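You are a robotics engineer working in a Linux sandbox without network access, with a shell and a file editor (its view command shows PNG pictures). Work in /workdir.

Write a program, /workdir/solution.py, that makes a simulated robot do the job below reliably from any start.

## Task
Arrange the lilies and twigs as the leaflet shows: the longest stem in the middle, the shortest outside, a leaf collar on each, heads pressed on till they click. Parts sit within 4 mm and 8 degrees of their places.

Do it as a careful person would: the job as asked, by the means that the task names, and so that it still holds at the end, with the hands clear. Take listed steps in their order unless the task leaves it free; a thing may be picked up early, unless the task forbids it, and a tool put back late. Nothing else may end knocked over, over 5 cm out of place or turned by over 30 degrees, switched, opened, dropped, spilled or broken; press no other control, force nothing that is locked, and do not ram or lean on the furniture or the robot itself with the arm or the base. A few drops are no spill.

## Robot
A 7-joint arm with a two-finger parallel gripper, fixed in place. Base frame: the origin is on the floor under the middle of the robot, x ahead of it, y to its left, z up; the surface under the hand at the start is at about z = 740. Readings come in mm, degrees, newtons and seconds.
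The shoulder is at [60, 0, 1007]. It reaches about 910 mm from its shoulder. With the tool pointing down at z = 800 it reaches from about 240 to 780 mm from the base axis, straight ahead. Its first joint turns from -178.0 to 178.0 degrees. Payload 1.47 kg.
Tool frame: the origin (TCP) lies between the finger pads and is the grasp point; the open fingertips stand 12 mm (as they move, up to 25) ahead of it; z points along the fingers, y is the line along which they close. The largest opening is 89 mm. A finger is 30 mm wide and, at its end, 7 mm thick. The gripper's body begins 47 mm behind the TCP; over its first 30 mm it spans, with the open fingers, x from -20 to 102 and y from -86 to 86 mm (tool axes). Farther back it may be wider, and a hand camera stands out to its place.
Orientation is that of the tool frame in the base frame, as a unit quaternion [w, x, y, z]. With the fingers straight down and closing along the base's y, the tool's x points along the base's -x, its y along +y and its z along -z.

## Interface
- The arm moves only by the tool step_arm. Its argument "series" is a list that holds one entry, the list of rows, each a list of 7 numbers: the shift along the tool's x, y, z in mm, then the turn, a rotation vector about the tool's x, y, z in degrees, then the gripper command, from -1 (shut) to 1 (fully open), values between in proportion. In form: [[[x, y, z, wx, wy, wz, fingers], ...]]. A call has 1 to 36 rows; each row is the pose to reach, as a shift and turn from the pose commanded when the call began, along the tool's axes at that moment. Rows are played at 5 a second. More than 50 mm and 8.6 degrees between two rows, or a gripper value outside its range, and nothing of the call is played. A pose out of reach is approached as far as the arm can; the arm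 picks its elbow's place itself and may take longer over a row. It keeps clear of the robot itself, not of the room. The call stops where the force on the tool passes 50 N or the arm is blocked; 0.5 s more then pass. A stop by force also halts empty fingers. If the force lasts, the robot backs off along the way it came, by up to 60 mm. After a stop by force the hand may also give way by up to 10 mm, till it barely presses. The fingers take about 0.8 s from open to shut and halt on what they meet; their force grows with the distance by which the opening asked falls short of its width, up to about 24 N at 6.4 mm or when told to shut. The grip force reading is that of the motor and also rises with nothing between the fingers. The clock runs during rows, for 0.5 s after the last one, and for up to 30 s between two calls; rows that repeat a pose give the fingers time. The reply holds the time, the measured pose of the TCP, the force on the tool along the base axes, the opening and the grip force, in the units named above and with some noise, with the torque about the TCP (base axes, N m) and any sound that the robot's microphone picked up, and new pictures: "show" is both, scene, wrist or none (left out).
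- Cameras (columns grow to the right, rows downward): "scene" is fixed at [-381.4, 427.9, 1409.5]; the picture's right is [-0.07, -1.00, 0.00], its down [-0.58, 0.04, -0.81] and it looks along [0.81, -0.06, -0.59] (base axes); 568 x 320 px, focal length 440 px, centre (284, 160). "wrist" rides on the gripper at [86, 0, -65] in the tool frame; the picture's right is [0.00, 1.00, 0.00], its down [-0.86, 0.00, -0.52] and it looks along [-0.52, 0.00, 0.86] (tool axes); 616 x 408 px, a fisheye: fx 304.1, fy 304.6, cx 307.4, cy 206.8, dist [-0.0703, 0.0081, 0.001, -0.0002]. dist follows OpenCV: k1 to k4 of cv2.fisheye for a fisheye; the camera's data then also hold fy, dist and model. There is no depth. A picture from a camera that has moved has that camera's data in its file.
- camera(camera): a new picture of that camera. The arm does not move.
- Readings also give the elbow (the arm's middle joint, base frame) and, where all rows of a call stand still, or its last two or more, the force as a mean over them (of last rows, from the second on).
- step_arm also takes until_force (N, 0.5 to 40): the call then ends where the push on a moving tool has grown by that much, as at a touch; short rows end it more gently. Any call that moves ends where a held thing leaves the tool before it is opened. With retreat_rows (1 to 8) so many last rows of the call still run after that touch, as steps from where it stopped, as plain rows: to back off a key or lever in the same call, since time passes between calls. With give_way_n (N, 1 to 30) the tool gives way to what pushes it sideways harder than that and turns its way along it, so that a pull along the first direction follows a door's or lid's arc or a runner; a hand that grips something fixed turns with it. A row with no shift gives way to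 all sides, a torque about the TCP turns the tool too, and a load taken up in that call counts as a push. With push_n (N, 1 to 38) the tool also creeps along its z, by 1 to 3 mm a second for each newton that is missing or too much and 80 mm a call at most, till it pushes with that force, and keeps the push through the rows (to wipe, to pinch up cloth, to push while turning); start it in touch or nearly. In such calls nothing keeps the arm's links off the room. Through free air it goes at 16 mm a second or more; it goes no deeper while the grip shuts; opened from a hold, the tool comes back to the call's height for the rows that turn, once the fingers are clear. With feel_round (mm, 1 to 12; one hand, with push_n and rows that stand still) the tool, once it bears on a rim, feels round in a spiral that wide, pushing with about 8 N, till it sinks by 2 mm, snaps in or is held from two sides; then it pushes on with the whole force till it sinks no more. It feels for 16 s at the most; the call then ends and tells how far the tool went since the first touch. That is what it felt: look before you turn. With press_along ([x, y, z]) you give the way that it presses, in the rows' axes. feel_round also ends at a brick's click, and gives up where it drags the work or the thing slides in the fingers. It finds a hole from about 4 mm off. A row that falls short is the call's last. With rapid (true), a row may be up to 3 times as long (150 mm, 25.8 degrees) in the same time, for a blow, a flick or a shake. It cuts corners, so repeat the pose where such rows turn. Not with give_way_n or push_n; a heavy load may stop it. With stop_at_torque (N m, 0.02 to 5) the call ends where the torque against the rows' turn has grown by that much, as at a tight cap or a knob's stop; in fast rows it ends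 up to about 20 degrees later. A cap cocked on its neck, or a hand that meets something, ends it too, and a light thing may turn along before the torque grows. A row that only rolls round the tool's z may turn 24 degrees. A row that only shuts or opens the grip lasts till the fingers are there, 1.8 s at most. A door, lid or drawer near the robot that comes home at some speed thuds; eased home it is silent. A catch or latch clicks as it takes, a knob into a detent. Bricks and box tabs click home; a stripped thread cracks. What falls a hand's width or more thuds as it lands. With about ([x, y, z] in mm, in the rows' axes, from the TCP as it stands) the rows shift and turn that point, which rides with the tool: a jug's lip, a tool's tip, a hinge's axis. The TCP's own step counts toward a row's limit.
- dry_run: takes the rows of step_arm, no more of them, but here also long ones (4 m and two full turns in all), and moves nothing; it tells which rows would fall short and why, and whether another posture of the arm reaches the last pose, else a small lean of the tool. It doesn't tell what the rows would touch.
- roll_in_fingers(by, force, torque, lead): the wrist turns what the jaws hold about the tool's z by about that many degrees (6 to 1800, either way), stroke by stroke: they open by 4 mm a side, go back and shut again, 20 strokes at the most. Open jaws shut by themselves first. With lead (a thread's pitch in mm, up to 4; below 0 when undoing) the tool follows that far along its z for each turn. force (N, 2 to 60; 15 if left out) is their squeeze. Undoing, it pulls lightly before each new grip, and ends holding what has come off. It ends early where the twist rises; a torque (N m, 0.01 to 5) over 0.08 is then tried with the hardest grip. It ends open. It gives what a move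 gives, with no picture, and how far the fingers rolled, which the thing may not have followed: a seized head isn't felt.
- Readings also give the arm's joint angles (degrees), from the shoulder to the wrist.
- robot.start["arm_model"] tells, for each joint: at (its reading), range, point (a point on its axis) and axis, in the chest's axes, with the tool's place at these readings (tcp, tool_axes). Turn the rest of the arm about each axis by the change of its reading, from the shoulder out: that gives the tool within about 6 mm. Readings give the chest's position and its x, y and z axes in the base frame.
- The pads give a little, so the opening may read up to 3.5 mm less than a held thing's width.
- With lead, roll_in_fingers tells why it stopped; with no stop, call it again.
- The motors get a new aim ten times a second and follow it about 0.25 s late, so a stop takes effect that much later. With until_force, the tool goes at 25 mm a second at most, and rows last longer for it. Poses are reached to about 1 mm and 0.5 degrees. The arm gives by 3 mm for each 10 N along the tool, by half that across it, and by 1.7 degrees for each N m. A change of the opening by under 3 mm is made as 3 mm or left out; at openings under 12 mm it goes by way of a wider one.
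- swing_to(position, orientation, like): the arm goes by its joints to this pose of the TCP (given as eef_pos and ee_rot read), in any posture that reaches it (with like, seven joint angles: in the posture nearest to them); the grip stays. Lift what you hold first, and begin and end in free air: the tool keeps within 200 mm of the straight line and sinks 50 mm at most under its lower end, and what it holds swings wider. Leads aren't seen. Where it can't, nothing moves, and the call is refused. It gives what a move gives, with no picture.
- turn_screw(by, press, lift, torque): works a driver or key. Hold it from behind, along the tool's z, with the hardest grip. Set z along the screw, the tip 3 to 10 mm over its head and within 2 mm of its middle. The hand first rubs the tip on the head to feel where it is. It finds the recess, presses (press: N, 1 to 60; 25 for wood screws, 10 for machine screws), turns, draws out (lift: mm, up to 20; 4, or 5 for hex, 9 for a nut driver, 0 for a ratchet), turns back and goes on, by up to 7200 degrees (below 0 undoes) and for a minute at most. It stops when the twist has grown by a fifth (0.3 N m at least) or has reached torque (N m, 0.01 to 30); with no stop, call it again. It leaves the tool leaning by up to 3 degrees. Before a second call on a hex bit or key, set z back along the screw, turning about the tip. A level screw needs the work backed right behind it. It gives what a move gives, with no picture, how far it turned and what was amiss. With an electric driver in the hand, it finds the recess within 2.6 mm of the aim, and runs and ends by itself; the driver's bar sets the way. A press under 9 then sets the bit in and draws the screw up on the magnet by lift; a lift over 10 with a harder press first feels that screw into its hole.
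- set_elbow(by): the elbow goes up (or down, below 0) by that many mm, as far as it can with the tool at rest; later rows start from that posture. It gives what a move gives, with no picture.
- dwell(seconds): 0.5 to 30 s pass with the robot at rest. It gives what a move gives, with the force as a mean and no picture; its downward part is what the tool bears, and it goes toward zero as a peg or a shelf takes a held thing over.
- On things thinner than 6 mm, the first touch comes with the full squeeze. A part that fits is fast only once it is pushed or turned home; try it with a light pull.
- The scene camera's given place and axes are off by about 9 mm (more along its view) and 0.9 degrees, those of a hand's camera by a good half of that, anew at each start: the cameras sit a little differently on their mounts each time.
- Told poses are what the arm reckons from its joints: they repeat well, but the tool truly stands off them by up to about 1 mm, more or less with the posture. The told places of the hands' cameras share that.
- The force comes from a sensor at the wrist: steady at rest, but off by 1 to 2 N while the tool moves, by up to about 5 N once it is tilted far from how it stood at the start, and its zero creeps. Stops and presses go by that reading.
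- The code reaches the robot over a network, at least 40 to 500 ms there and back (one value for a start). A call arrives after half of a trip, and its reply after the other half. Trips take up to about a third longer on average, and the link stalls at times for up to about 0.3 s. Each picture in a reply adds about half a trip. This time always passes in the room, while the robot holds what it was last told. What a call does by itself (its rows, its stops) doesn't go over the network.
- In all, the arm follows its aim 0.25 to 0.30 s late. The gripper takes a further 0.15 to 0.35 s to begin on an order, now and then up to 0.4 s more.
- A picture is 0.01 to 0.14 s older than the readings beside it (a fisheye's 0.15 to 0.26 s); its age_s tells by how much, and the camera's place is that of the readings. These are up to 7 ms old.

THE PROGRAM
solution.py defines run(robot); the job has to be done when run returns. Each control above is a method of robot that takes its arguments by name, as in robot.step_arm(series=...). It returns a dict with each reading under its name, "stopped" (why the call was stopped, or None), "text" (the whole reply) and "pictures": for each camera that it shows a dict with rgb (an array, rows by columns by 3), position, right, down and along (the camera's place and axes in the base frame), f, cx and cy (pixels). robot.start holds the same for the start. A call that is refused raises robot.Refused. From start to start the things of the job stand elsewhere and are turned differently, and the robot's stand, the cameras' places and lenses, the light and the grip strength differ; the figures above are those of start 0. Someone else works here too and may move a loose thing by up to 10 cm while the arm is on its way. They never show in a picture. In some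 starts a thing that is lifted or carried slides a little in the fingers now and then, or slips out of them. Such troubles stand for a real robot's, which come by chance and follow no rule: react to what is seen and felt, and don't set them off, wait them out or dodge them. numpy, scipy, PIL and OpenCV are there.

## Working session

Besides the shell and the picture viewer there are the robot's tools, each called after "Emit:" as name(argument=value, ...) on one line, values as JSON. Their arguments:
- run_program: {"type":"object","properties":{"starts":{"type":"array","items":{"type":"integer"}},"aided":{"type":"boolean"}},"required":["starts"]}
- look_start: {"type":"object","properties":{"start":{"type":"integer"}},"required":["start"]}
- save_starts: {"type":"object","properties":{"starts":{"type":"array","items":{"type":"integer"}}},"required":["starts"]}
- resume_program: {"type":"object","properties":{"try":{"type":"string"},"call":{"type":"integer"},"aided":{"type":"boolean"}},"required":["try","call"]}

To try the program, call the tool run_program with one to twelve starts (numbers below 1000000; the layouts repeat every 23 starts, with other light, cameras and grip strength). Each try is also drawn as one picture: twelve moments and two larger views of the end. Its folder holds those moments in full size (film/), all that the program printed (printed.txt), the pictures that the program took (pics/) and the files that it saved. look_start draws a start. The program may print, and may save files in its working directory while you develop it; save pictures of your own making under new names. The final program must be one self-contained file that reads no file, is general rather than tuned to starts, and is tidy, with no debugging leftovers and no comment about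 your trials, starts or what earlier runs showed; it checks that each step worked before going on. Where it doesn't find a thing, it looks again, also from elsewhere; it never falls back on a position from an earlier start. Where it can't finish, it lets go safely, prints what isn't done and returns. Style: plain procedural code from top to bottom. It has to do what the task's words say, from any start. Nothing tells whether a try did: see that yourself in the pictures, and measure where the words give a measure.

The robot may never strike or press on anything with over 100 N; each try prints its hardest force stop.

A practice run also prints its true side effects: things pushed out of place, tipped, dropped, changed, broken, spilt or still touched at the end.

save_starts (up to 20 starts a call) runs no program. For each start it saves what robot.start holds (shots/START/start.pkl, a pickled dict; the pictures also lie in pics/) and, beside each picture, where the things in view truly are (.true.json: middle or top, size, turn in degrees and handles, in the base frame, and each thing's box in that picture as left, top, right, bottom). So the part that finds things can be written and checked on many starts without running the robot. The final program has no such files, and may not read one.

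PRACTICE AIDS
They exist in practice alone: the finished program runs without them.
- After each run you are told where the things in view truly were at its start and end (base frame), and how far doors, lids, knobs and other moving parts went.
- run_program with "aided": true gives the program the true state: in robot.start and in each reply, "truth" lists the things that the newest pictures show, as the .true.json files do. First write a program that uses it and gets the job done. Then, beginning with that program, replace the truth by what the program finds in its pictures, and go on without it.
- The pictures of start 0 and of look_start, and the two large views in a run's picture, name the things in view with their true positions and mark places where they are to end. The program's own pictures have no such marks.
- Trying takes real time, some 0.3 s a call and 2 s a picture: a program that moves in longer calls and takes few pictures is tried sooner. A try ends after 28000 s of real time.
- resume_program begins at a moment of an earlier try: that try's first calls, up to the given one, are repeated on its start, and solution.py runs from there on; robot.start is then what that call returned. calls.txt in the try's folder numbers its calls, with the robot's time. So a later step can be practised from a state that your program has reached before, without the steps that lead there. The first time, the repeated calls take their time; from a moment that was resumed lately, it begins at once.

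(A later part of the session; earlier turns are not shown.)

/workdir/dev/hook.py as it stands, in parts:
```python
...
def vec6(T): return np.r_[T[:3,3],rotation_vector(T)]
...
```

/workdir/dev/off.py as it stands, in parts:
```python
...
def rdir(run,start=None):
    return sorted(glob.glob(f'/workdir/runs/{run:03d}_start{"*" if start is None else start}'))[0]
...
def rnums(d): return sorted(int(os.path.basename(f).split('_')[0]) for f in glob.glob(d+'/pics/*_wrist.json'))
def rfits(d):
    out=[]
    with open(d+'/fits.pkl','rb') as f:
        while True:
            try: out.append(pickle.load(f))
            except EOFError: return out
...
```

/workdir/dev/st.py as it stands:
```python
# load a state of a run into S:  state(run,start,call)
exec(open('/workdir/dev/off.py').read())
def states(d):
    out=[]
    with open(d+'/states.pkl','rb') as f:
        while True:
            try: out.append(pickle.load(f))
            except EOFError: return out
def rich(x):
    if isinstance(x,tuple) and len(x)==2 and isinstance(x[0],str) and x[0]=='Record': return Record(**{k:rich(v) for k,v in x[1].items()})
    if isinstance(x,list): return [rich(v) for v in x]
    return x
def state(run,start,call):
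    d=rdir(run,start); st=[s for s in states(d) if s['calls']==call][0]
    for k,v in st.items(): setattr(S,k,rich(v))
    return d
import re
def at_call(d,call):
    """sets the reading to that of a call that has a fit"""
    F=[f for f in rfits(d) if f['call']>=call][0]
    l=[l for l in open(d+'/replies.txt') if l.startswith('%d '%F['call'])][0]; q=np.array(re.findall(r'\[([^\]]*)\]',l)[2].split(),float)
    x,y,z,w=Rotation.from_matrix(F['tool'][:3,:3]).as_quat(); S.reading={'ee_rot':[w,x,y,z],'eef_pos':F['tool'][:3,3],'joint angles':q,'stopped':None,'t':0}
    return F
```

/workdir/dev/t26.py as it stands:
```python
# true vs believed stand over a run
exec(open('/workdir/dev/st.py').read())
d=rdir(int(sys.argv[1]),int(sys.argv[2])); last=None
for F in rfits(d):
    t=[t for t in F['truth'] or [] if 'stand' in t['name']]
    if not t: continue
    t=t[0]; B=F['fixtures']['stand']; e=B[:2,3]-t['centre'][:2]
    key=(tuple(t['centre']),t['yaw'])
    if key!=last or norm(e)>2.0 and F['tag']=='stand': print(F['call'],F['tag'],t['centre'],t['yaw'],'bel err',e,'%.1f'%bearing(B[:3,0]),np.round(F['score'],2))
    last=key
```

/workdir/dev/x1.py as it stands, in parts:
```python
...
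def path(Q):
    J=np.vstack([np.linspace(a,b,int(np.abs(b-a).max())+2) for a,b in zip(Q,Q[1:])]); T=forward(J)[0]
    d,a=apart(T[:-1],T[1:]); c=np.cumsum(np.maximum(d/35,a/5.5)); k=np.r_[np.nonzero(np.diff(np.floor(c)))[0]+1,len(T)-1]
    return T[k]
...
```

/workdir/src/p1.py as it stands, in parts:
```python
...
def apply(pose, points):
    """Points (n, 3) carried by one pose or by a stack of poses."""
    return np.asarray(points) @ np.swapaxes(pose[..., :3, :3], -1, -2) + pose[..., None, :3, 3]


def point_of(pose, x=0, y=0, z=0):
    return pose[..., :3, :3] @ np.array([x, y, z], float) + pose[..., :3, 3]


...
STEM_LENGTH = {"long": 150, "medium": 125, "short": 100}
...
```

```bash
cd /workdir && W=175 ./lg 31 73 0 | grep -v "found\|stage" | head -75; python dev/t26.py 31 73 | head -20
```

```text
=== step 0 [('twig', 5, 0)] call 38 t 107 real 260
plan yellow [293. -268.9 765.6] n 6 (([61.5, 49.6, 60. , 0. , 3. ]), '78+40', ([-31.1, 6.6, 5.7, 131.6, -32.9, 62.9, 31.2]))
 fit part yellow #43 p17 d [-0.1 0.2 -0.2 -0.4 -0.5 0. ] score 0.75 
plan yellow [292.8 -268.5 766. ] n 1 (([61.5, 49.6, 60. , 0. , 3. ]), '82+40', ([-31.7, 6. , 6.2, 132.4, -33.2, 62.2, 31.5]))
 fit part yellow #46 p18 d [0.1 -0.2 -0.4 0. -0. 0.3] score 0.72 
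plan yellow [292.4 -268.6 765.8] n 1 (([61.5, 49.6, 60. , 0. , 3. ]), '80+40', ([-31.9, 5.8, 6.2, 132.5, -32.9, 62. , 31. ]))
gap 49.2 49.6 [0.1 0.1 -0.2 0.2 -0.2 -0.2]
 fit load yellow #56 p20 d [-0. -0.4 -0.4 -1.8 -0.2 0.3] score 0.72 0.68 
untwist [30.5 -18.7 34.5 87.2 9.4 106.6 -148.9] [70.1 -14. 6.1 87. 0. 106. -139.4]
 fit load yellow #65 p22 d [0.2 -0.1 -0.7 -0.1 2.4 -0.9] score 0.77 0.75 
=== step 0 [('twig', 5, 0)] call 70 t 232 real 320
plan collar [526.3 -86.6 753.7] n 11 (([12., 14., 15., 8., 1.]), '43+32', ([-2.2, 12.5, 0.7, 125.1, -21.5, 45.7, 109.7]))
untwist [37.6 -16.9 -28.8 87. -8.7 106.8 117.9] [-2.2 -14. 0.7 87. 0. 106. 109.7]
fixture doubt stand -0.030424839883099918 0.5840867992766727
TROUBLE the stand has been moved 
=== step 0 [('twig', 5, 0)] call 85 t 293 real 360
plan white [223.3 -101.9 752.5] n 8 (([30., 33., -105., 0., 2.]), '120+50', ([-35.1, -8.1, -1.4, 149.9, 3.1, 67. , 10.1]))
 fit part white #89 p30 d [-1.9 0.1 -1.1 -3.6 1.7 -9.8] score 0.69 ERR [-0.9 -1.9 0.9] tilt 77/78 yaw 165/54.0
plan white [223.1 -104. 753.6] n 1 (([30., 33., -105., 0., 2.]), '129+56', ([-31.7, -8.1, 0.4, 149.4, -0.6, 67.4, 13.6]))
 fit part white #92 p31 d [0.2 -0.2 0.2 0. 0.3 0.9] score 0.65 ERR [-1. -1.6 0.6] tilt 77/78 yaw 168/54.0
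plan white [223. -103.6 753.2] n 1 (([30., 33., -105., 0., 2.]), '127+56', ([-31.1, -8.2, 0.6, 149.5, -1.1, 67.4, 14.8]))
gap 35.2 33 [-0.4 0.2 -0.4 -0.4 0.3 -0.1]
 fit load white #99 p33 d [0.1 -0.6 0.8 -0.7 0.6 -0.1] score 0.60 0.62 ERR [0.6 -1.6 0.3] tilt 74/73 yaw -130/114.0
=== step 0 [('twig', 5, 0)] call 104 t 345 real 391
plan twig [424.7 231.4 850.7] n 1 (([182. , 6.7, 0. , 0. , 0. ]), '12+3', ([31.5, -9.6, -0.2, 118.3, 1.2, 70.9, -84.1]))
plan twig [447.3 318.9 850.8] n 1 (([182. , 6.7, 0. , 0. , 0. ]), '12+3', ([38.4, 3. , -0.1, 104.5, 1.5, 71.5, -80.9]))
plan twig [523.9 298.7 850.7] n 1 (([182. , 6.7, 0. , 0. , 0. ]), '12+3', ([32. , 13.3, -0. , 91.3, 1.2, 74.5, -85.6]))
plan twig [501.2 211.7 850.7] n 1 (([182. , 6.7, 0. , 0. , 0. ]), '12+2', ([24.8, 1.3, -0. , 106.4, 1.2, 71.7, 81.6]))
 fit part twig #109 p35 d [0.1 -0.2 -0. 0.2 -0.3 -13.3] score 0.76 ERR [-1.2 0.1 0.5] tilt 1/1 yaw -112/-105.0
plan twig [500.8 212.1 850.7] n 1 (([182. , 6.7, 0. , 0. , 0. ]), '27+5', ([25.1, 1.2, -0. , 106.5, 0.8, 71.7, 95.4]))
 fit part twig #112 p36 d [0.5 0.1 0. -0. -0.1 1.6] score 0.75 ERR [-1.2 -0.2 0.5] tilt 1/1 yaw -110/-105.0
plan twig [500.8 211.8 850.8] n 1 (([182. , 6.7, 0. , 0. , 0. ]), '14+6', ([25.1, 1.4, -0. , 106.3, 0.8, 71.8, 93.8]))
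gap 6.9 6.7 [0.3 -0.3 -0.1 0.5 0.3 -0.3]
 fit load twig #119 p38 d [1. 0.2 2.2 -5.7 8.7 -49.3] score 0.45 0.55 ERR [-5.2 10.7 2.5] tilt 13/11 yaw -154/-104.0
 fit stand stand #119 p38 d [-1.6 0.4 0. 0. 0. 0. ] score 0.32 0.32 1.52 
 fit load twig #122 p40 d [0.1 -0.1 0.5 0.2 0.2 -2. ] score 0.47 0.41 ERR [-5.3 11.3 1.3] tilt 9/15 yaw -151/-99.0
 fit stand stand #122 p40 d [-0.1 0.2 0. 0. 0. 0.1] score 0.34 0.34 3.45 
 socket 5 [0.4 -0. -0. ] 0.30 1.00
engage [-0.4 0. ] True height -1.9 of 27.5 [-0.1, 0.3, 0.1]
 fit stand stand #128 p42 d [-0.1 -0.5 0. 0. 0. 0. ] score 0.36 0.36 1.99 
 fit placed5 twig #128 p42 d [-0.1 -0.5 0. 0.3 -2.7 -0. ] score 0.17 1.00 ERR [0.4 -31.9 100.3] tilt 13/88 yaw -150/-176.0
 fit placed5 twig #136 p46 d [0.2 0.4 0. -1.1 0.3 -0. ] score 0.08 1.00 ERR [-2.8 -37.7 101.6] tilt 9/88 yaw -150/-176.0
TROUBLE a twig is not in its place 
=== step 0 [('twig', 5, 0)] call 136 t 430 real 444
plan twig [445.6 148.8 786.7] n 2 (([49., 6., 62., 0., 3.]), '120+25', ([14.5, 8.1, -3.5, 125.3, 30.9, 59.5, 85.1]))
 fit part twig #143 p50 d [-0.1 0.6 2.8 1.6 -0.3 21.3] score 0.41 ERR [1.3 -2.8 5.2] tilt 86/88 yaw -12/-176.0
plan twig [443.3 146. 787.1] n 1 (([49., 6., 80., 0., 2.]), '100+45', ([21.6, 10.7, -1. , 118.8, 12.1, 61.9, 106.3]))
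 fit part twig #146 p51 d [0.1 -0. -0.5 -0.2 -0.2 4.5] score 0.38 ERR [1.6 -2.2 5.6] tilt 85/88 yaw -10/-176.0
plan twig [443.6 146.5 787.4] n 1 (([49., 6., 62., 0., 2.]), '142+43', ([14.5, 7.4, -3.6, 126.3, 31.1, 58.8, 86.2]))
 fit part twig #149 p52 d [-0.1 0.1 1. 0.1 -0. 1.4] score 0.40 ERR [1.5 -3.2 5.7] tilt 85/88 yaw -10/-176.0
plan twig [443.5 145.5 787.6] n 3 (([49., 6., 80., 0., 1.]), '98+65', ([21.6, 10.8, -1. , 118.7, 11.8, 62. , 106.5]))
 fit part twig #152 p53 d [0. -0.1 -1.3 -0.1 0. -1.3] score 0.37 ERR [1.6 -2. 5.6] tilt 85/88 yaw -10/-176.0
plan twig [443.6 146.8 787.4] n 1 (([49., 6., 62., 0., 2.]), '142+43', ([14.5, 7.4, -3.6, 126.3, 31.1, 58.8, 86.2]))
gap 6.0 6 [-0.5 -0.1 -0.2 0.1 -0.2 0.3]
 fit load twig #164 p55 d [1.2 -1.1 14.1 1. 1.5 31.7] score 0.42 0.58 ERR [1.6 0.1 16.2] tilt 1/175 yaw 173/-112.0
TROUBLE the arm did not get where it was sent 
=== step 0 [('twig', 5, 0)] call 166 t 546 real 547
 fit stand stand #174 p59 d [0.5 0.1 0. 0. 0. 0. ] score 0.28 0.28 2.76 
 fit load twig #177 p61 d [2.5 -1.7 4.8 -0.9 -1.4 1.2] score 0.53 0.59 ERR [4.6 1.2 20.1] tilt 10/166 yaw -163/-89.0
 fit load twig #180 p63 d [0.2 -0.2 0.1 -0.2 -0.2 2.3] score 0.52 0.53 ERR [4.4 1.4 20.2] tilt 10/165 yaw -163/-91.0
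 fit stand stand #180 p63 d [-0.9 1.4 0. 0. 0. -0.1] score 0.42 0.42 1.02 
 socket 5 [0.8 -0.8 0. ] 0.28 0.33
engage [-0.4 0. ] False height 13.9 of 27.5 [-1.1, 0.5, -0.7]
 call 183 None ['heard: thud']
 fit stand stand #186 p65 d [-0.3 -0. 0. 0. 0. 0.1] score 0.41 0.41 1.22 
 fit placed5 twig #186 p65 d [-0.7 -0.7 0. 3. 2.2 0. ] score 0.15 0.61 ERR [-17.2 -34. 113.1] tilt 10/106 yaw -165/-65.0
untwist [76.9 -41.9 -49.3 84.2 -34.7 118.6 -84.5] [-10.2 -14. -7.8 87. 0. 106. -118.9]
 fit placed5 twig #201 p69 d [-1. -0. 0. -1.9 2.3 0. ] score 0.09 1.00 ERR [-14.5 -43.3 114. ] tilt 7/106 yaw -165/-65.0
TROUBLE a twig is not in its place 
=== step 0 [('twig', 5, 0)] call 201 t 649 real 618
 fit stand stand #209 p73 d [0.8 -1.8 0. 0. 0. -0. ] score 0.27 0.27 3.91 
plan twig [424.7 231.4 850.7] n 1 (([182. , 6.7, 0. , 0. , 0. ]), '12+6', ([31.5, -9.6, -0.2, 118.3, 1.2, 70.9, -84.1]))
plan twig [447.3 318.9 850.8] n 1 (([182. , 6.7, 0. , 0. , 0. ]), '12+6', ([38.4, 3. , -0.1, 104.5, 1.5, 71.5, -80.9]))
plan twig [523.9 298.7 850.7] n 1 (([182. , 6.7, 0. , 0. , 0. ]), '12+6', ([32. , 13.3, -0. , 91.3, 1.2, 74.5, -85.6]))
 fit part twig #221 p81 d [0.9 0.1 -0. -0.5 -0.8 -0.8] score 0.78 ERR [0.4 0.2 0.5] tilt 1/1 yaw -103/-105.0
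43 part [437.0, -43.0, 773.0] -90.0 bel err [-0.22 -0.88] -89.9 0.75
89 part [400.0, -1.0, 773.0] -89.0 bel err [-0.82 -2.06] -89.6 0.69
```

View /workdir/runs/031_start73/film.png

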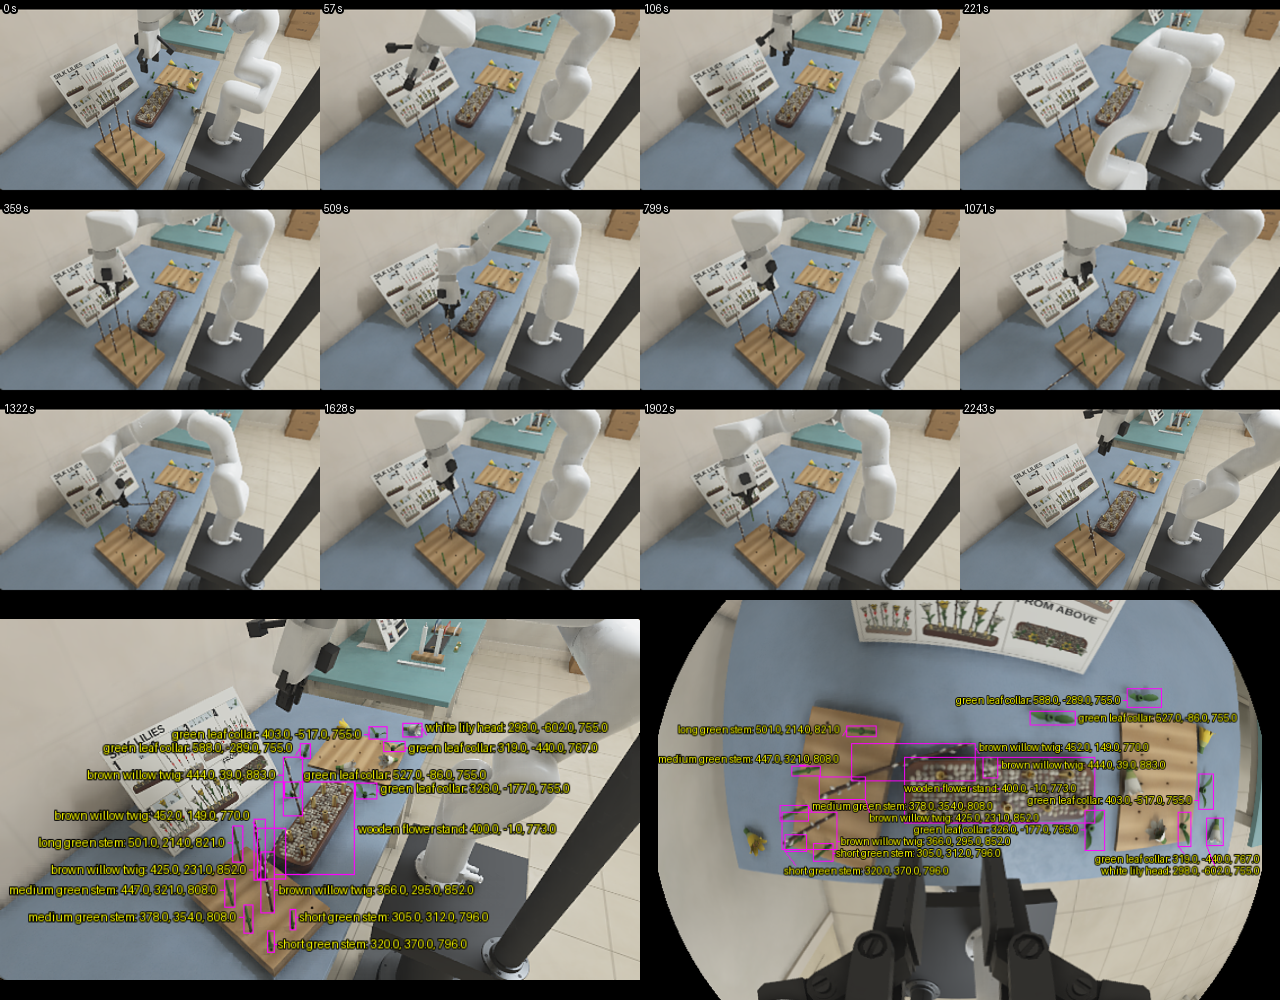

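```bash
cd /workdir && cat dev/sf.py; python dev/sf.py 31 73 119:load:110:2 122:load:110:2; python - <<'EOF'
exec(open('/workdir/dev/st.py').read())
d=rdir(31,73)
for F in rfits(d):
    if F['call'] in (119,122) and F['tag']=='load':
        t=min([t for t in F['truth'] if 'twig' in t['name']],key=lambda t:norm(t['centre']-F['tool'][:3,3]))
        print(apply(inv(F['tool']),[t['centre']]),point_of(F['before'],z=106.5),point_of(F['after'],z=106.5),t)
EOF
sed -n '113,126p' runs/031_start73/replies.txt | cut -c1-150
```

```text
# sf.py run start call:tag ... -> v/sf.png
exec(open('/workdir/dev/off.py').read())
d=rdir(int(sys.argv[1]),sys.argv[2]); FS=rfits(d); ims=[]
for a in sys.argv[3:]:
    c,tag,*rest=a.split(':'); F=[f for f in FS if f['call']==int(c) and f['tag'].startswith(tag)][0]
    V=rviews(d,F,tag=='load'); size=float(rest[0]) if rest else 60
    kind=F['kind']
    for v in V[-int(rest[1]) if len(rest)>1 else -3:]:
        if kind=='socket': ims.append(draw(v,[('stand',F['fixtures']['stand'])],point_of(F['after'],z=27),size,400))
        else: ims.append(draw(v,[(kind,F['after'])],None,size,400))
while len(ims)%3 and len(ims)>3: ims.append(ims[0]*0)
cv2.imwrite('/workdir/v/sf.png',np.vstack([np.hstack(ims[i:i+3]) for i in range(0,len(ims),3)]))
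[[-0.66  1.51 99.82]] [ -0.26  -0.   100.01] [-12.41   1.74  96.6 ] {'name': 'brown willow twig', 'centre': [474.0, 132.0, 950.0], 'size': [18.0, 18.0, 213.0], 'yaw': -104.0, 'tilt': 11, 'foot_top_z': [843.0, 1057.0]}
[[ -0.43   2.62 100.21]] [-12.41   1.74  96.6 ] [-12.25   1.44  96.13] {'name': 'brown willow twig', 'centre': [467.0, 116.0, 921.0], 'size': [18.0, 18.0, 213.0], 'yaw': -99.0, 'tilt': 15, 'foot_top_z': [816.0, 1027.0]}
112 368.4 [500.5, 209.7, 994.5] [-0.1, 0.3, 0.3] 29.9 0.1 [ 24.   2.   1. 110.   0.  67.  96.] None []
113 370.3 [500.6, 209.8, 988.0] [-0.2, 0.5, 0.3] 29.9 0.1 [ 24.   2.   1. 111.   1.  66.  93.] None []
114 373.5 [500.5, 210.1, 952.1] [-0.4, 0.5, 0.0] 29.9 0.0 [ 24.   4.   1. 115.   1.  61.  94.] None []
115 375.7 [500.9, 210.2, 952.5] [1.2, 0.8, 0.2] 6.9 27.6 [ 24.   4.   1. 115.   0.  60.  94.] None []
116 378.8 [500.5, 208.8, 1007.7] [-0.4, 0.4, 0.0] 6.4 27.1 [ 24.   2.   2. 108.   1.  70.  94.] None []
117 380.5 [458.8, 130.6, 1052.7] [0.1, 0.4, 0.1] 6.4 27.4 [ 21.  -4.  -1. 106.  -4.  87.  85.] None []
118 382.1 [431.6, 117.1, 1058.6] [-0.2, 0.3, 0.0] 6.4 27.2 [ 21. -10.  -1. 111.  -4.  88.  84.] None []
119 384.1 [487.7, 144.5, 1048.1] [-0.2, 0.1, -0.3] 6.4 27.0 [ 21.   2.   0. 100.  -4.  87.  85.] None []
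120 386.1 [455.4, 136.0, 1050.0] [-0.2, 0.3, -0.5] 6.4 26.8 [ 23.  -7.   3. 110. -13.  83.  86.] None []
121 387.7 [435.4, 122.3, 1024.4] [-0.1, 0.2, 0.0] 6.4 27.5 [ 23. -11.   3. 119. -13.  79.  87.] None []
122 390.7 [470.0, 141.9, 1017.8] [-0.3, 0.2, 0.0] 6.4 27.5 [ 23.  -4.   3. 112. -13.  78.  87.] None []
123 393.8 [451.6, 132.0, 1012.9] [0.0, 0.4, 0.0] 6.4 27.3 [ 23.  -7.   3. 117. -13.  78.  86.] None []
124 398.4 [447.8, 126.6, 976.7] [-0.1, 0.3, 0.1] 6.4 27.1 [ 22.  -7.   3. 123. -14.  71.  86.] None []
125 400.3 [447.7, 126.6, 976.5] [-0.1, 0.3, 0.2] 29.9 0.0 [ 22.  -7.   3. 123. -14.  71.  86.] None []
```

View /workdir/v/sf.png

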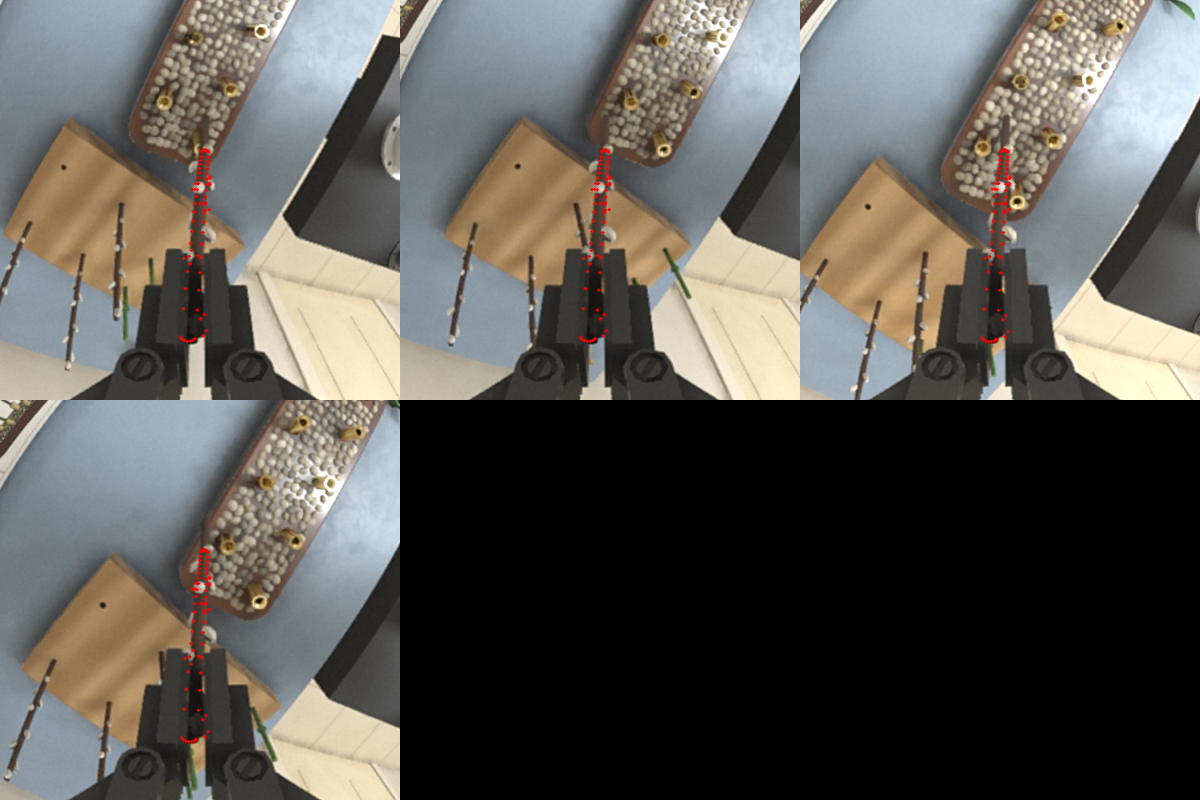

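```bash
cd /workdir && cat > dev/t34.py <<'EOF'
# collects in-hand rod fits with truth
exec(open('/workdir/dev/st.py').read())
out=[]
for d in sorted(glob.glob('/workdir/runs/0[23]*_start*')):
    if not os.path.exists(d+'/fits.pkl') or int(d.split('/')[-1][:3])<21 or not rnums(d): continue
    prev=None
    for F in rfits(d):
        if F['tag']=='part': prev=None
        if F['tag']!='load' or F['kind']!='twig' or not F['truth']: continue
        T=[t for t in F['truth'] if 'twig' in t['name']]
        if not T: continue
        t=min(T,key=lambda t:norm(t['centre']-point_of(F['tool']@F['before'],z=106.5)))
        c=apply(inv(F['tool']),[t['centre']])[0]
        if prev is None: prev=F['before']
        if norm(c-point_of(prev,z=106.5))>60: continue
        out.append(dict(F,d=d,true=c,first=prev,truth=None,parts=None,tilt=t['tilt']))
pickle.dump(out,open('/tmp/t34.pkl','wb')); print(len(out))
for F in out:
    a,b,c=[point_of(F[k],z=106.5)-F['true'] for k in ('first','before','after')]
    if norm(a)>3.5 or norm(c)>3: print(F['d'][-11:],F['call'],'first',a.round(0),'after',c.round(0),np.round(F['score'],2),'axis',F['first'][:3,2].round(1))
EOF
python dev/t34.py
```

```text
345
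021_start25 122 first [0. 2. 3.] after [-1.  0.  2.] [0.73 0.76] axis [-0.  0. -1.]
027_start40 113 first [ 0.  1. -0.] after [ 0.  2. -7.] [0.27 0.5 ] axis [ 0.7 -0.  -0.7]
027_start40 116 first [-0.  1. -0.] after [-1.  3. -8.] [0.71 0.6 ] axis [ 0.7 -0.  -0.7]
027_start40 150 first [-15.   1.   3.] after [-16.   0.   3.] [0.66 0.65] axis [ 1.  -0.  -0.2]
029_start54 109 first [ 0. -3.  3.] after [-1. -0.  2.] [0.71 0.7 ] axis [-0.  0. -1.]
029_start54 112 first [-0. -3.  3.] after [-1.  0.  1.] [0.71 0.7 ] axis [-0.  0. -1.]
029_start54 716 first [-31.   1.  10.] after [-28.   1.  12.] [0.36 0.54] axis [ 1.   0.  -0.2]
029_start54 719 first [-30.   0.  10.] after [-28.   1.  12.] [0.55 0.55] axis [ 1.   0.  -0.2]
029_start54 751 first [ 0.  1. -3.] after [ 4.  2. -3.] [0.62 0.74] axis [ 1.  0. -0.]
029_start58 247 first [ 1.  0. -0.] after [ 3.  1. -2.] [0.61 0.64] axis [ 1.  0. -0.]
031_start73 119 first [ 0. -2.  0.] after [-12.   0.  -3.] [0.45 0.55] axis [ 0.  0. -1.]
031_start73 122 first [ 0. -3. -0.] after [-12.  -1.  -4.] [0.47 0.41] axis [ 0.  0. -1.]
031_start73 164 first [ 0. -0. -4.] after [14.  2. -8.] [0.42 0.58] axis [ 0.9  0.  -0.5]
031_start73 177 first [-1. -1. -6.] after [ 17.   1. -11.] [0.53 0.59] axis [ 0.9  0.  -0.5]
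031_start73 180 first [-1. -1. -6.] after [ 17.   1. -11.] [0.52 0.53] axis [ 0.9  0.  -0.5]
031_start73 233 first [-1.  2.  3.] after [0. 0. 3.] [0.64 0.64] axis [-0.  0. -1.]
031_start73 434 first [ 0.  0. -3.] after [-1.  1.  3.] [0.67 0.72] axis [ 1.   0.  -0.2]
031_start73 437 first [ 0.  1. -3.] after [-1.  1.  3.] [0.75 0.76] axis [ 1.   0.  -0.2]
031_start73 503 first [-3. -2.  2.] after [-2.  1.  1.] [0.72 0.69] axis [-0.  0. -1.]
```

```bash
cd /workdir && cat > dev/t35.py <<'EOF'
# true in-hand changes of all kinds
exec(open('/workdir/dev/st.py').read())
C={'twig':106.5,'collar':15.3,'white':31.5,'yellow':31.5}
n=0
for d in sorted(glob.glob('/workdir/runs/0[23]*_start*')):
    if not os.path.exists(d+'/fits.pkl') or int(d.split('/')[-1][:3])<21: continue
    prev=None; shown=None
    for F in rfits(d):
        if F['tag']=='part': prev=None; shown=None
        if F['tag']!='load' or not F['truth']: continue
        if prev is None: prev=F['before']; n+=1
        k=F['kind']; z=C.get(k) or STEM_LENGTH[k]/2
        T=[t for t in F['truth'] if k in t['name']]
        if not T: continue
        t=min(T,key=lambda t:norm(t['centre']-point_of(F['tool']@F['before'],z=z)))
        c=apply(inv(F['tool']),[t['centre']])[0]; e=c-point_of(prev,z=z)
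        dt=t['tilt']-np.degrees(np.arccos(np.clip((F['tool']@prev)[2,2],-1,1)))
        if norm(e)>40: continue
        if (norm(e)>3.3 or abs(dt)>5) and (shown is None or norm(e-shown)>2):
            shown=e; D=inv(F['pivot'])@inv(prev)@F['after']@F['pivot']
            print(d[-11:],F['call'],k,'true',e.round(0),'dtilt %.0f'%dt,'left',(c-point_of(F['after'],z=z)).round(0),'fit',vec6(D).round(0),np.round(F['score'],2),'down',(-F['tool'][2,:3]).round(1))
print(n)
EOF
python dev/t35.py | sed 's/  */ /g; s/\[ /[/g; s/\. / /g; s/\.\]/]/g'
```

```text
021_start23 45 white true [1 5 0] dtilt -5 left [2 3 0] fit [-0 -1 -1 -1 0 -1] [0.43 0.43] down [0.4 0.5 0.8]
021_start23 424 collar true [-4 0 6] dtilt 1 left [-3 -1 5] fit [-0 -1 -1 -0 -3 2] [0.78 0.8 ] down [0.3 0 1 ]
021_start25 122 twig true [-0 -2 -3] dtilt 2 left [1 -0 -2] fit [-1 -0 1 1 -0 6] [0.73 0.76] down [-0 0.1 1 ]
021_start25 399 collar true [1 -2 1] dtilt 7 left [1 -3 1] fit [1 -1 0 -2 -15 -0] [0.35 0.42] down [-0.1 0.1 1 ]
021_start25 482 collar true [-3 1 1] dtilt 11 left [-0 0 3] fit [-3 -1 2 1 -3 24] [0.32 0.74] down [0.2 -0.1 1 ]
023_start41 299 collar true [0 -1 0] dtilt 11 left [0 1 0] fit [-0 2 0 -4 -1 -9] [0.32 0.66] down [0 -0 1]
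023_start41 340 collar true [1 2 0] dtilt 22 left [-4 2 -6] fit [5 0 -6 3 -11 16] [0.25 0.33] down [0 -0 1]
023_start48 357 collar true [-1 2 -0] dtilt 28 left [2 3 1] fit [-2 1 1 -2 -8 -4] [0.44 0.58] down [-0 0.1 1 ]
024_start36 289 collar true [-0 -0 -5] dtilt 1 left [1 -0 -1] fit [-1 -0 4 -1 0 -1] [0.28 0.57] down [0.1 0.2 1 ]
024_start36 459 white true [2 1 3] dtilt -2 left [1 -0 0] fit [0 0 -2 -1 4 3] [0.51 0.51] down [0.8 -0.1 0.6]
025_start41 277 collar true [0 -0 -4] dtilt -1 left [3 -0 -2] fit [-3 -0 2 0 0 -0] [0.78 0.79] down [0.1 0.1 1 ]
025_start41 531 white true [1 1 4] dtilt 1 left [-0 0 3] fit [0 -0 -1 -1 1 2] [0.6 0.6] down [0.6 0.1 0.8]
025_start41 743 yellow true [0 -0 6] dtilt -10 left [0 -1 1] fit [-1 0 0 -1 7 -1] [0.75 0.77] down [0.3 -0 1 ]
025_start48 115 twig true [3 -2 0] dtilt 1 left [1 -0 -0] fit [1 -0 -0 2 -0 6] [0.74 0.76] down [-0.1 0 1 ]
026_start44 352 collar true [-1 -0 3] dtilt -0 left [-1 -0 3] fit [0 -0 -1 1 -2 -0] [0.68 0.72] down [-0.2 -0.1 1 ]
026_start64 354 collar true [1 -1 -0] dtilt -12 left [-0 0 1] fit [2 1 1 -5 -5 7] [0.72 0.74] down [-0.2 0.2 1 ]
026_start71 305 collar true [-4 0 -1] dtilt -2 left [-1 -0 -1] fit [-2 -1 1 0 -3 1] [0.61 0.65] down [0.4 -0.1 0.9]
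026_start71 430 collar true [-3 -10 1] dtilt 7 left [0 -10 -4] fit [-6 0 2 -1 -6 -0] [0.33 0.39] down [0.1 1 0.1]
027_start29 46 white true [7 -3 3] dtilt -16 left [6 -4 4] fit [-0 -1 1 -1 -1 -0] [0.46 0.51] down [0.2 0.5 0.9]
027_start38 336 collar true [-1 -0 2] dtilt 7 left [-2 0 1] fit [1 0 -1 -1 -2 4] [0.68 0.72] down [-0.3 -0.1 0.9]
027_start39 570 white true [1 -1 -5] dtilt -14 left [1 -2 1] fit [8 -0 -0 1 5 32] [0.56 0.72] down [0.3 0 1 ]
027_start40 150 twig true [15 -1 -3] dtilt 0 left [16 -0 -3] fit [-1 0 -1 0 -1 0] [0.66 0.65] down [-1 0 0.2]
027_start42 389 collar true [1 -1 1] dtilt 9 left [-0 0 1] fit [1 1 0 -2 -1 5] [0.58 0.57] down [-0.5 0 0.9]
028_start46 331 collar true [0 0 -5] dtilt -1 left [2 -1 -2] fit [-2 -1 2 -0 -1 0] [0.59 0.8 ] down [0.1 -0.2 1 ]
028_start46 358 collar true [4 -0 0] dtilt 2 left [1 -1 -1] fit [3 -1 -0 1 2 -1] [0.73 0.74] down [-0.2 -0.1 1 ]
028_start47 494 white true [-12 -1 -1] dtilt 4 left [-2 -1 7] fit [-3 1 11 1 -15 -22] [0.2 0.38] down [1 -0 0]
028_start50 458 collar true [1 -0 -1] dtilt 6 left [2 0 -1] fit [0 0 -1 -5 -1 3] [0.69 0.8 ] down [-0.3 -0.1 1 ]
028_start50 580 collar true [-13 0 -9] dtilt 150 left [-12 -0 -7] fit [-1 -0 2 -0 5 4] [0.41 0.53] down [0 -0 1]
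028_start50 738 collar true [-17 0 4] dtilt 175 left [-23 1 4] fit [6 1 -2 -3 2 -1] [0.53 0.62] down [0.2 -0 1 ]
028_start50 741 collar true [-20 0 3] dtilt 167 left [-24 1 3] fit [4 0 -1 -3 2 -3] [0.63 0.61] down [0.2 0.1 1 ]
028_start50 896 collar true [-22 1 4] dtilt 171 left [-26 2 4] fit [4 0 -1 -1 5 0] [0.42 0.5 ] down [0.2 0 1 ]
028_start62 440 white true [6 -1 -5] dtilt -4 left [4 -1 -5] fit [1 -1 -2 1 -2 -2] [0.56 0.53] down [0.6 -0.1 0.8]
028_start63 535 white true [-3 -1 1] dtilt -1 left [-2 -1 3] fit [-0 0 -1 0 3 3] [0.47 0.5 ] down [-0.1 0.5 0.9]
029_start54 109 twig true [-0 3 -3] dtilt -2 left [1 0 -2] fit [-2 0 1 -2 -1 2] [0.71 0.7 ] down [-0 0.2 1 ]
029_start54 716 twig true [31 -1 -10] dtilt -0 left [28 -1 -12] fit [9 -0 2 1 -6 -22] [0.36 0.54] down [-1 0 0.2]
029_start55 169 long true [1 1 5] dtilt 1 left [-1 1 5] fit [1 -0 -1 -0 -1 0] [0.73 0.77] down [0 0 1]
029_start55 603 collar true [-0 1 -5] dtilt 6 left [4 0 -3] fit [-4 -0 0 -0 -3 0] [0.63 0.64] down [-0.3 0 1 ]
029_start57 410 white true [3 1 4] dtilt -1 left [-0 0 2] fit [1 -0 -3 -1 -0 0] [0.5 0.53] down [0.8 -0.1 0.6]
029_start58 493 collar true [1 -1 -4] dtilt 0 left [3 -1 -2] fit [-2 -1 1 1 1 1] [0.61 0.61] down [-0.1 -0.1 1 ]
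031_start73 164 twig true [-0 0 4] dtilt 174 left [-14 -2 8] fit [1 -1 14 1 2 32] [0.42 0.58] down [-0.9 -0 0.5]
031_start73 177 twig true [1 1 6] dtilt 157 left [-17 -1 11] fit [4 -1 19 1 -0 33] [0.53 0.59] down [-0.9 0.2 0.5]
031_start73 233 twig true [1 -2 -3] dtilt -2 left [-0 -0 -3] fit [1 -0 -0 2 -0 -1] [0.64 0.64] down [0.1 -0.1 1 ]
031_start73 503 twig true [3 2 -2] dtilt 1 left [2 -1 -1] fit [-0 -0 1 -2 -1 7] [0.72 0.69] down [0.1 -0.1 1 ]
031_start77 363 collar true [-2 -1 2] dtilt 5 left [-2 -2 1] fit [0 -1 -0 -1 -4 -2] [0.81 0.82] down [-1 -0 0.3]
031_start78 381 collar true [-3 -0 -0] dtilt 5 left [-0 -0 1] fit [-3 -0 0 1 -7 0] [0.57 0.64] down [-0.3 -0.1 0.9]
787
```

```bash
cd /workdir && awk '/call 201 t/{p=1} p' runs/031_start73/log.txt | grep -v "found\|stage\|fit stand\|socket 5\|^plan twig.*182" | sed 's/array//g; s/np.float64//g; s/  */ /g; s/\[ /[/g' | cut -c1-135 | awk '/^engage/{e++; if(e>2) next} !/^engage/{e=0} {print}' | head -120
```

```text
=== step 0 [('twig', 5, 0)] call 201 t 649 real 618
 fit part twig #221 p81 d [0.9 0.1 -0. -0.5 -0.8 -0.8] score 0.78 ERR [0.4 0.2 0.5] tilt 1/1 yaw -103/-105.0
 fit part twig #224 p82 d [0.3 0.4 0. 0.1 -0.1 1.6] score 0.78 ERR [0.6 0.1 0.5] tilt 1/1 yaw -102/-105.0
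gap 6.9 6.7 [0.1 0.2 -0.3 -0.5 -0.2 -0.1]
 fit load twig #233 p84 d [0.6 -0.2 -0.3 1.6 -0.3 -0.6] score 0.64 0.64 ERR [-0. -0.8 -2.8] tilt 9/8 yaw 135/135.0
 fit load twig #236 p86 d [-0.8 -0.4 0.2 0.2 -0. 1.5] score 0.64 0.65 ERR [-0.7 -0.3 -2.6] tilt 10/9 yaw 137/135.0
engage [-0.4 0. ] True height -1.1 of 27.5 [-1.1, 0.2, 0.1]
 fit placed5 twig #242 p88 d [-0.2 0.1 0. 2.6 0.5 0. ] score 0.57 1.00 ERR [0.1 -0.3 0.4] tilt 13/13 yaw 136/135.0
=== step 1 [('twig', 6, 0)] call 242 t 816 real 835
gone twig [446.5 185.6 850.7]
 fit part twig #245 p90 d [-0.7 -0.3 -0. -0.5 -0.1 4.3] score 0.65 ERR [0.5 0. 0.5] tilt 1/1 yaw -102/-105.0
plan twig [425.5 232.1 850.7] n 0 None
TROUBLE the twig cannot be taken as it lies 
=== step 1 [('twig', 6, 0)] call 245 t 828 real 842
plan twig [425.5 232.1 850.7] n 0 None
plan twig [434.6 236.8 850.8] n 0 None
 fit part twig #249 p92 d [-1. -0.3 -0. -0.3 -0.1 2.1] score 0.77 ERR [0.4 0.8 0.5] tilt 1/1 yaw -102/-105.0
 fit part twig #252 p93 d [0.6 0.5 0. 0.2 -0.3 2.4] score 0.75 ERR [0.6 0.6 0.5] tilt 1/1 yaw -99/-105.0
gap 6.4 6.7 [0. 0.8 0.1 -0.5 -0. -0.1]
 fit load twig #259 p95 d [-0.7 -0.6 0.5 1.7 -1.2 5.5] score 0.67 0.67 ERR [1.1 -0. 1. ] tilt 6/7 yaw 141/135.0
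 fit load twig #262 p97 d [0.1 -0. 0. 0.1 0.4 0.2] score 0.70 0.70 ERR [0.4 -0.6 -0.9] tilt 8/8 yaw 151/144.0
 socket 6 [0.6 -0.1 -0.1] 0.28 1.00
engage [-0.4 0. ] True height -0.6 of 27.5 [0.5, 0.6, 2.0]
 fit placed6 twig #268 p99 d [0.8 0.5 0. 1.4 -2. -0. ] score 0.57 1.00 ERR [-0.3 -0.6 0.3] tilt 10/10 yaw 150/144.0
=== step 2 [('twig', 7, 0)] call 268 t 886 real 881
plan twig [425.5 232.1 850.7] n 0 None
plan twig [434.6 236.8 850.8] n 0 None
plan twig [434.6 236.8 850.8] n 0 None
plan twig [425.5 232.1 850.7] n 0 None
plan twig [425.5 232.1 850.7] n 0 None
plan long [362.1 295.7 821. ] n 1 (([122., 6., 0., 0., 0.]), '10+1', ([44.1, -8.1, -0.1, 126.5, 0.4, 61.9, -1.1]))
 fit part long #272 p101 d [-0.4 -1.1 0. -0.3 0.2 -0. ] score 0.78 ERR [-1. -2. 0.] tilt 1/0 yaw -0/-105.0
plan long [362. 295. 821.] n 1 (([122., 6., 0., 0., 0.]), '11+1', ([44.1, -7.8, -0.1, 126.2, 0.3, 62.3, -1. ]))
 fit part long #275 p102 d [-0.3 -0.5 0. -0.4 0.2 -0. ] score 0.79 ERR [-1. -1.9 0. ] tilt 1/0 yaw -0/-105.0
plan long [362. 295.1 821. ] n 1 (([122., 6., 0., 0., 0.]), '11+1', ([44.2, -7.3, -0. , 125.5, 0.2, 62.9, -0.8]))
gap 6.0 6 [0.2 0.1 0.3 0.1 -0.1 0.1]
 fit load long #282 p104 d [0.4 -0.5 -0.4 -0.2 -0.9 0. ] score 0.77 0.79 ERR [0.7 -1.2 1.5] tilt 2/2 yaw -14/-116.0
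 fit load long #285 p106 d [0. -0.3 -0.3 0.2 0. 0. ] score 0.78 0.78 ERR [0.5 -1.2 1.4] tilt 1/1 yaw -0/-102.0
engage [-0.6 0. ] False height 0.9 of 30.0 [-0.2, 0.7, 0.8]
plan twig [434.6 236.8 850.8] n 0 None
 fit part twig #293 p108 d [0.7 0.4 0.5 0.3 -0.3 0.3] score 0.58 ERR [0.4 -0.4 0.8] tilt 13/13 yaw 136/135.0
 fit part twig #296 p109 d [-0.2 -0.4 -0.1 -0.2 0. 0.2] score 0.59 ERR [0.6 -0.5 0.7] tilt 13/13 yaw 136/135.0
gap 6.9 6.7 [0.1 0.5 0.2 -0.6 -0.4 0.4]
 fit load twig #304 p111 d [0.9 -0.6 -0.6 1.6 0.1 -0. ] score 0.77 0.79 ERR [0.7 -0.6 -1.1] tilt 4/4 yaw 168/168.0
 fit load twig #307 p113 d [0.2 -0.7 0.3 0.4 0.1 1.1] score 0.73 0.77 ERR [0.2 -0.1 -0.6] tilt 2/2 yaw 173/171.0
 call 309 stopped in row 5: the held thing left the tool; the commanded pose is now the measured one []
TROUBLE the twig slipped out of the fingers 
=== step 0 [('twig', 5, 0)] call 309 t 986 real 954
plan twig [425.5 232.1 850.7] n 0 None
plan twig [434.6 236.8 850.8] n 0 None
plan twig [444.8 206.3 850.7] n 1 (([148. , 6.7, -24. , -0. , 0. ]), '58+3', ([13.9, 3.3, -2.6, 112.1, 23.6, 77.9, 58.8]))
 fit part twig #318 p117 d [0.4 -7.2 -0.1 -0.9 0.9 -59.3] score 0.31 ERR [17.5 -19. 0.5] tilt 1/1 yaw 119/-105.0
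TROUBLE the twig is not where it was 
=== step 0 [('twig', 5, 0)] call 318 t 1015 real 988
plan twig [425.5 232.1 850.7] n 0 None
plan twig [434.6 236.8 850.8] n 0 None
plan twig [439.5 437.6 763.9] n 5 (([49., 6., 80., 0., 0.]), '35+110', ([50.2, 40.4, 0.2, 76. , -4.3, 84.1, -10.5]))
 fit part twig #331 p125 d [-1.2 0.3 -13.2 -0.4 0.9 -173. ] score 0.49 ERR [-7.3 -14.8 1.3] tilt 102/102 yaw -29/156.0
plan twig [433.9 425.7 765.6] n 2 (([49., 6., 100., 0., 2.]), '95+246', ([47.5, 16. , -0. , 112.9, -0.5, 52.6, -14.5]))
 fit part twig #334 p126 d [0.1 0.4 17.6 0.2 -0.8 156.5] score 0.51 ERR [1. 0.5 -1.6] tilt 101/102 yaw 156/156.0
plan twig [442.2 440.9 762.7] n 3 (([49., 6., 80., 0., 0.]), '48+110', ([50.2, 41.5, 0.2, 74.4, -4.4, 84.7, -10.7]))
 fit part twig #337 p127 d [0.3 -0. 0.2 0.1 -0.1 -3.8] score 0.48 ERR [1.1 0.6 -1.7] tilt 101/102 yaw 156/156.0
plan twig [442.3 441.1 762.6] n 3 (([49., 6., 80., 0., 0.]), '19+112', ([50.2, 41.5, 0.2, 74.3, -4.3, 84.7, -10.5]))
gap 5.5 6 [0.1 -0.1 -0.3 -0.1 -0.4 -0.2]
 fit load twig #348 p129 d [5.7 -0.3 -2.7 1.1 -8.5 -3. ] score 0.46 0.55 ERR [-1.1 -1.2 -1.6] tilt 9/10 yaw 43/50.0
 fit load twig #351 p131 d [1.4 0. 0.6 -0.3 0.9 0.2] score 0.58 0.59 ERR [1.3 -1.5 -1.1] tilt 10/17 yaw 45/53.0
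engage [-0.4 0. ] True height -1.9 of 27.5 [0.0, 1.3, 0.7]
 fit placed5 twig #357 p133 d [0.2 -0.3 0. -3.6 -2.1 -0. ] score 0.10 0.73 ERR [-13.5 75.5 0.7] tilt 9/10 yaw 46/144.0
untwist [51.9 -19.1 -36.1 86.8 -11.9 107.3 -58.7] [2.3 -14. -0.6 87. 0. 106. -70.9]
 fit placed5 twig #367 p137 d [0.6 0.5 0. -0.2 -2.4 -0. ] score 0.12 0.99 ERR [-9.8 71.6 0.9] tilt 7/10 yaw 46/144.0
TROUBLE a twig is not in its place 
=== step 0 [('twig', 5, 0)] call 367 t 1265 real 1231
plan twig [499. 127. 770.3] n 6 (([150., 10., 80., 0., 0.]), '128+17', ([15.5, 42.9, -0. , 75.3, 0.7, 87.4, 1.4]))
 fit part twig #374 p141 d [-0.5 -1. 0.4 -0.4 0.3 -0.5] score 0.58 ERR [1. -0.3 2.8] tilt 106/104 yaw -53/-66.0
plan twig [499.3 127.3 770.3] n 1 (([150., 10., 80., 0., 0.]), '129+17', ([15.4, 43. , -0. , 75.2, 0.9, 87.5, 1.7]))
 fit part twig #377 p142 d [-6. 3. -0.3 0.9 1.6 3.7] score 0.57 ERR [-0.3 -0.2 -0.2] tilt 104/104 yaw -58/-66.0
plan twig [498.1 127.4 767.2] n 1 (([150., 10., 80., 0., 0.]), '132+16', ([15.4, 40.3, -0. , 79.6, 0.9, 83.9, 1.8]))
gap 7.6 10 [0.2 0.7 -0.5 0.2 0. -0.2]
 fit load twig #387 p144 d [1.8 -1.5 0.6 1. -1.2 4.2] score 0.71 0.73 ERR [-0.7 -0.7 1.5] tilt 2/2 yaw 172/151.0
engage [-0.4 0. ] False height 33.3 of 30.0 [0.3, 0.9, 1.3]
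engage [-2. 0.] False height 33.1 of 30.0 [0.6, 1.1, 1.4]
TROUBLE the twig does not go in 
=== step 0 [('twig', 5, 0)] call 427 t 1390 real 1317
 fit load twig #434 p146 d [3.5 -0.1 -2.7 -0.3 1. -34.6] score 0.67 0.72 ERR [-2.3 1.7 -1.3] tilt 9/9 yaw -19/-4.0
 fit load twig #437 p148 d [0. 0. -0. 0. -0. 0.] score 0.75 0.76 ERR [-2.1 1.8 -1.1] tilt 10/10 yaw -15/1.0
engage [-0.4 0. ] True height -1.9 of 27.5 [0.2, 0.4, 1.9]
 fit placed5 twig #443 p150 d [0.3 -1.4 0. -1.2 0.2 -0. ] score 0.17 0.96 ERR [-5.7 74.5 0.1] tilt 11/10 yaw -15/145.0
 fit placed5 twig #454 p154 d [-1.3 -0.5 0. 0.7 1.8 0. ] score 0.14 1.00 ERR [-5.1 71.4 0.4] tilt 10/10 yaw -15/145.0
TROUBLE a twig is not in its place 
=== step 0 [('twig', 5, 0)] call 454 t 1480 real 1370
plan twig [515.1 90.8 765.2] n 8 (([49., 6., 80., 0., 0.]), '53+51', ([15.2, 40.6, -0.2, 79.2, 2.5, 96. , 54.9]))
 fit part twig #461 p158 d [-15.2 5.2 2. 3.1 6. 17.2] score 0.48 ERR [1.4 -0.9 -0.9] tilt 96/101 yaw -121/-111.0
plan twig [515.1 90.2 761.3] n 5 (([150., 10., 80., 0., 0.]), '160+17', ([0.8, 24.9, 0. , 104.3, 11.7, 63.5, 34.9]))
 fit part twig #464 p159 d [0.5 0. 0.3 -0.5 -0.5 -3.6] score 0.49 ERR [1.2 -1.6 -1.8] tilt 97/101 yaw -118/-111.0
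plan twig [514.9 89.6 760.4] n 1 (([150., 10., 80., 0., 0.]), '132+14', ([0.5, 25.5, 0. , 103.7, 12.1, 64.1, 34.6]))
gap 7.1 10 [0.1 -0.3 0.1 0.3 0. 0.3]
 fit load twig #473 p161 d [-0.3 -1.8 0.7 0.4 2.3 -7.4] score 0.68 0.69 ERR [0.6 -0.5 2.1] tilt 1/3 yaw -46/-52.0
engage [-0.4 0. ] False height 34.3 of 30.0 [-0.7, 0.9, 0.1]
engage [-2. 0.] False height 34.1 of 30.0 [-0.7, 1.0, -0.1]
=== step 0 [('twig', 5, 0)] call 484 t 1581 real 1457
plan twig [425.5 232.1 850.7] n 0 None
plan twig [434.6 236.8 850.8] n 0 None
 fit part twig #490 p163 d [0.4 -2.1 -2.3 0.2 -1.3 -14.6] score 0.75 ERR [-1.4 -0.8 0.5] tilt 1/1 yaw -53/-44.0
 fit part twig #493 p164 d [-0.5 -0.6 0. -0.3 0.2 10. ] score 0.73 ERR [-1.6 -0.7 0.5] tilt 1/1 yaw -43/-44.0
gap 6.9 6.7 [-0.2 -0.6 -0.1 0.6 -0.1 0.1]
 fit load twig #500 p166 d [-0. -0.1 0.5 -1.8 -0.8 2.7] score 0.70 0.70 ERR [-0.9 -0.5 -0.9] tilt 11/11 yaw -42/-45.0
 fit load twig #503 p168 d [-0.2 -0.2 0.3 0. -0.1 4.3] score 0.72 0.69 ERR [-2. -1. -1.] tilt 10/10 yaw -41/-48.0
engage [0.2 0. ] True height -1.7 of 27.5 [0.4, 0.6, 0.9]
 fit placed5 twig #509 p170 d [0.1 -0.1 0. -2.7 -0.6 -0. ] score 0.55 1.00 ERR [0. -0.2 0.4] tilt 13/13 yaw -44/-52.0
=== step 2 [('twig', 7, 0)] call 509 t 1645 real 1499
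plan twig [425.5 232.1 850.7] n 0 None
plan twig [434.6 236.8 850.8] n 0 None
plan twig [434.6 236.8 850.8] n 0 None
plan twig [425.5 232.1 850.7] n 0 None
plan twig [425.5 232.1 850.7] n 0 None
plan long [524.2 298.9 821.9] n 2 (([122., 6., -15., -0., 0.]), '23+2', ([32. , 34.5, -0.1, 68.3, 1.3, 91.2, 0.7]))
 fit part long #512 p172 d [-2.3 -1.4 -0.9 -2.1 0.9 -0. ] score 0.78 ERR [-0.6 -0.4 0. ] tilt 1/0 yaw -14/-116.0
plan long [523.4 300.6 821. ] n 1 (([122., 6., -15., -0., 0.]), '29+3', ([32.6, 38.7, -0.1, 61.7, 0.6, 95.7, 1.5]))
 fit part long #515 p173 d [0.1 -0.1 -0. -0. -0. -0. ] score 0.77 ERR [-0.5 -0.5 0. ] tilt 1/0 yaw -14/-116.0
plan long [523.5 300.5 821. ] n 1 (([122., 6., -15., -0., 0.]), '23+3', ([32.6, 38.7, -0.1, 61.7, 0.6, 95.7, 1.6]))
```

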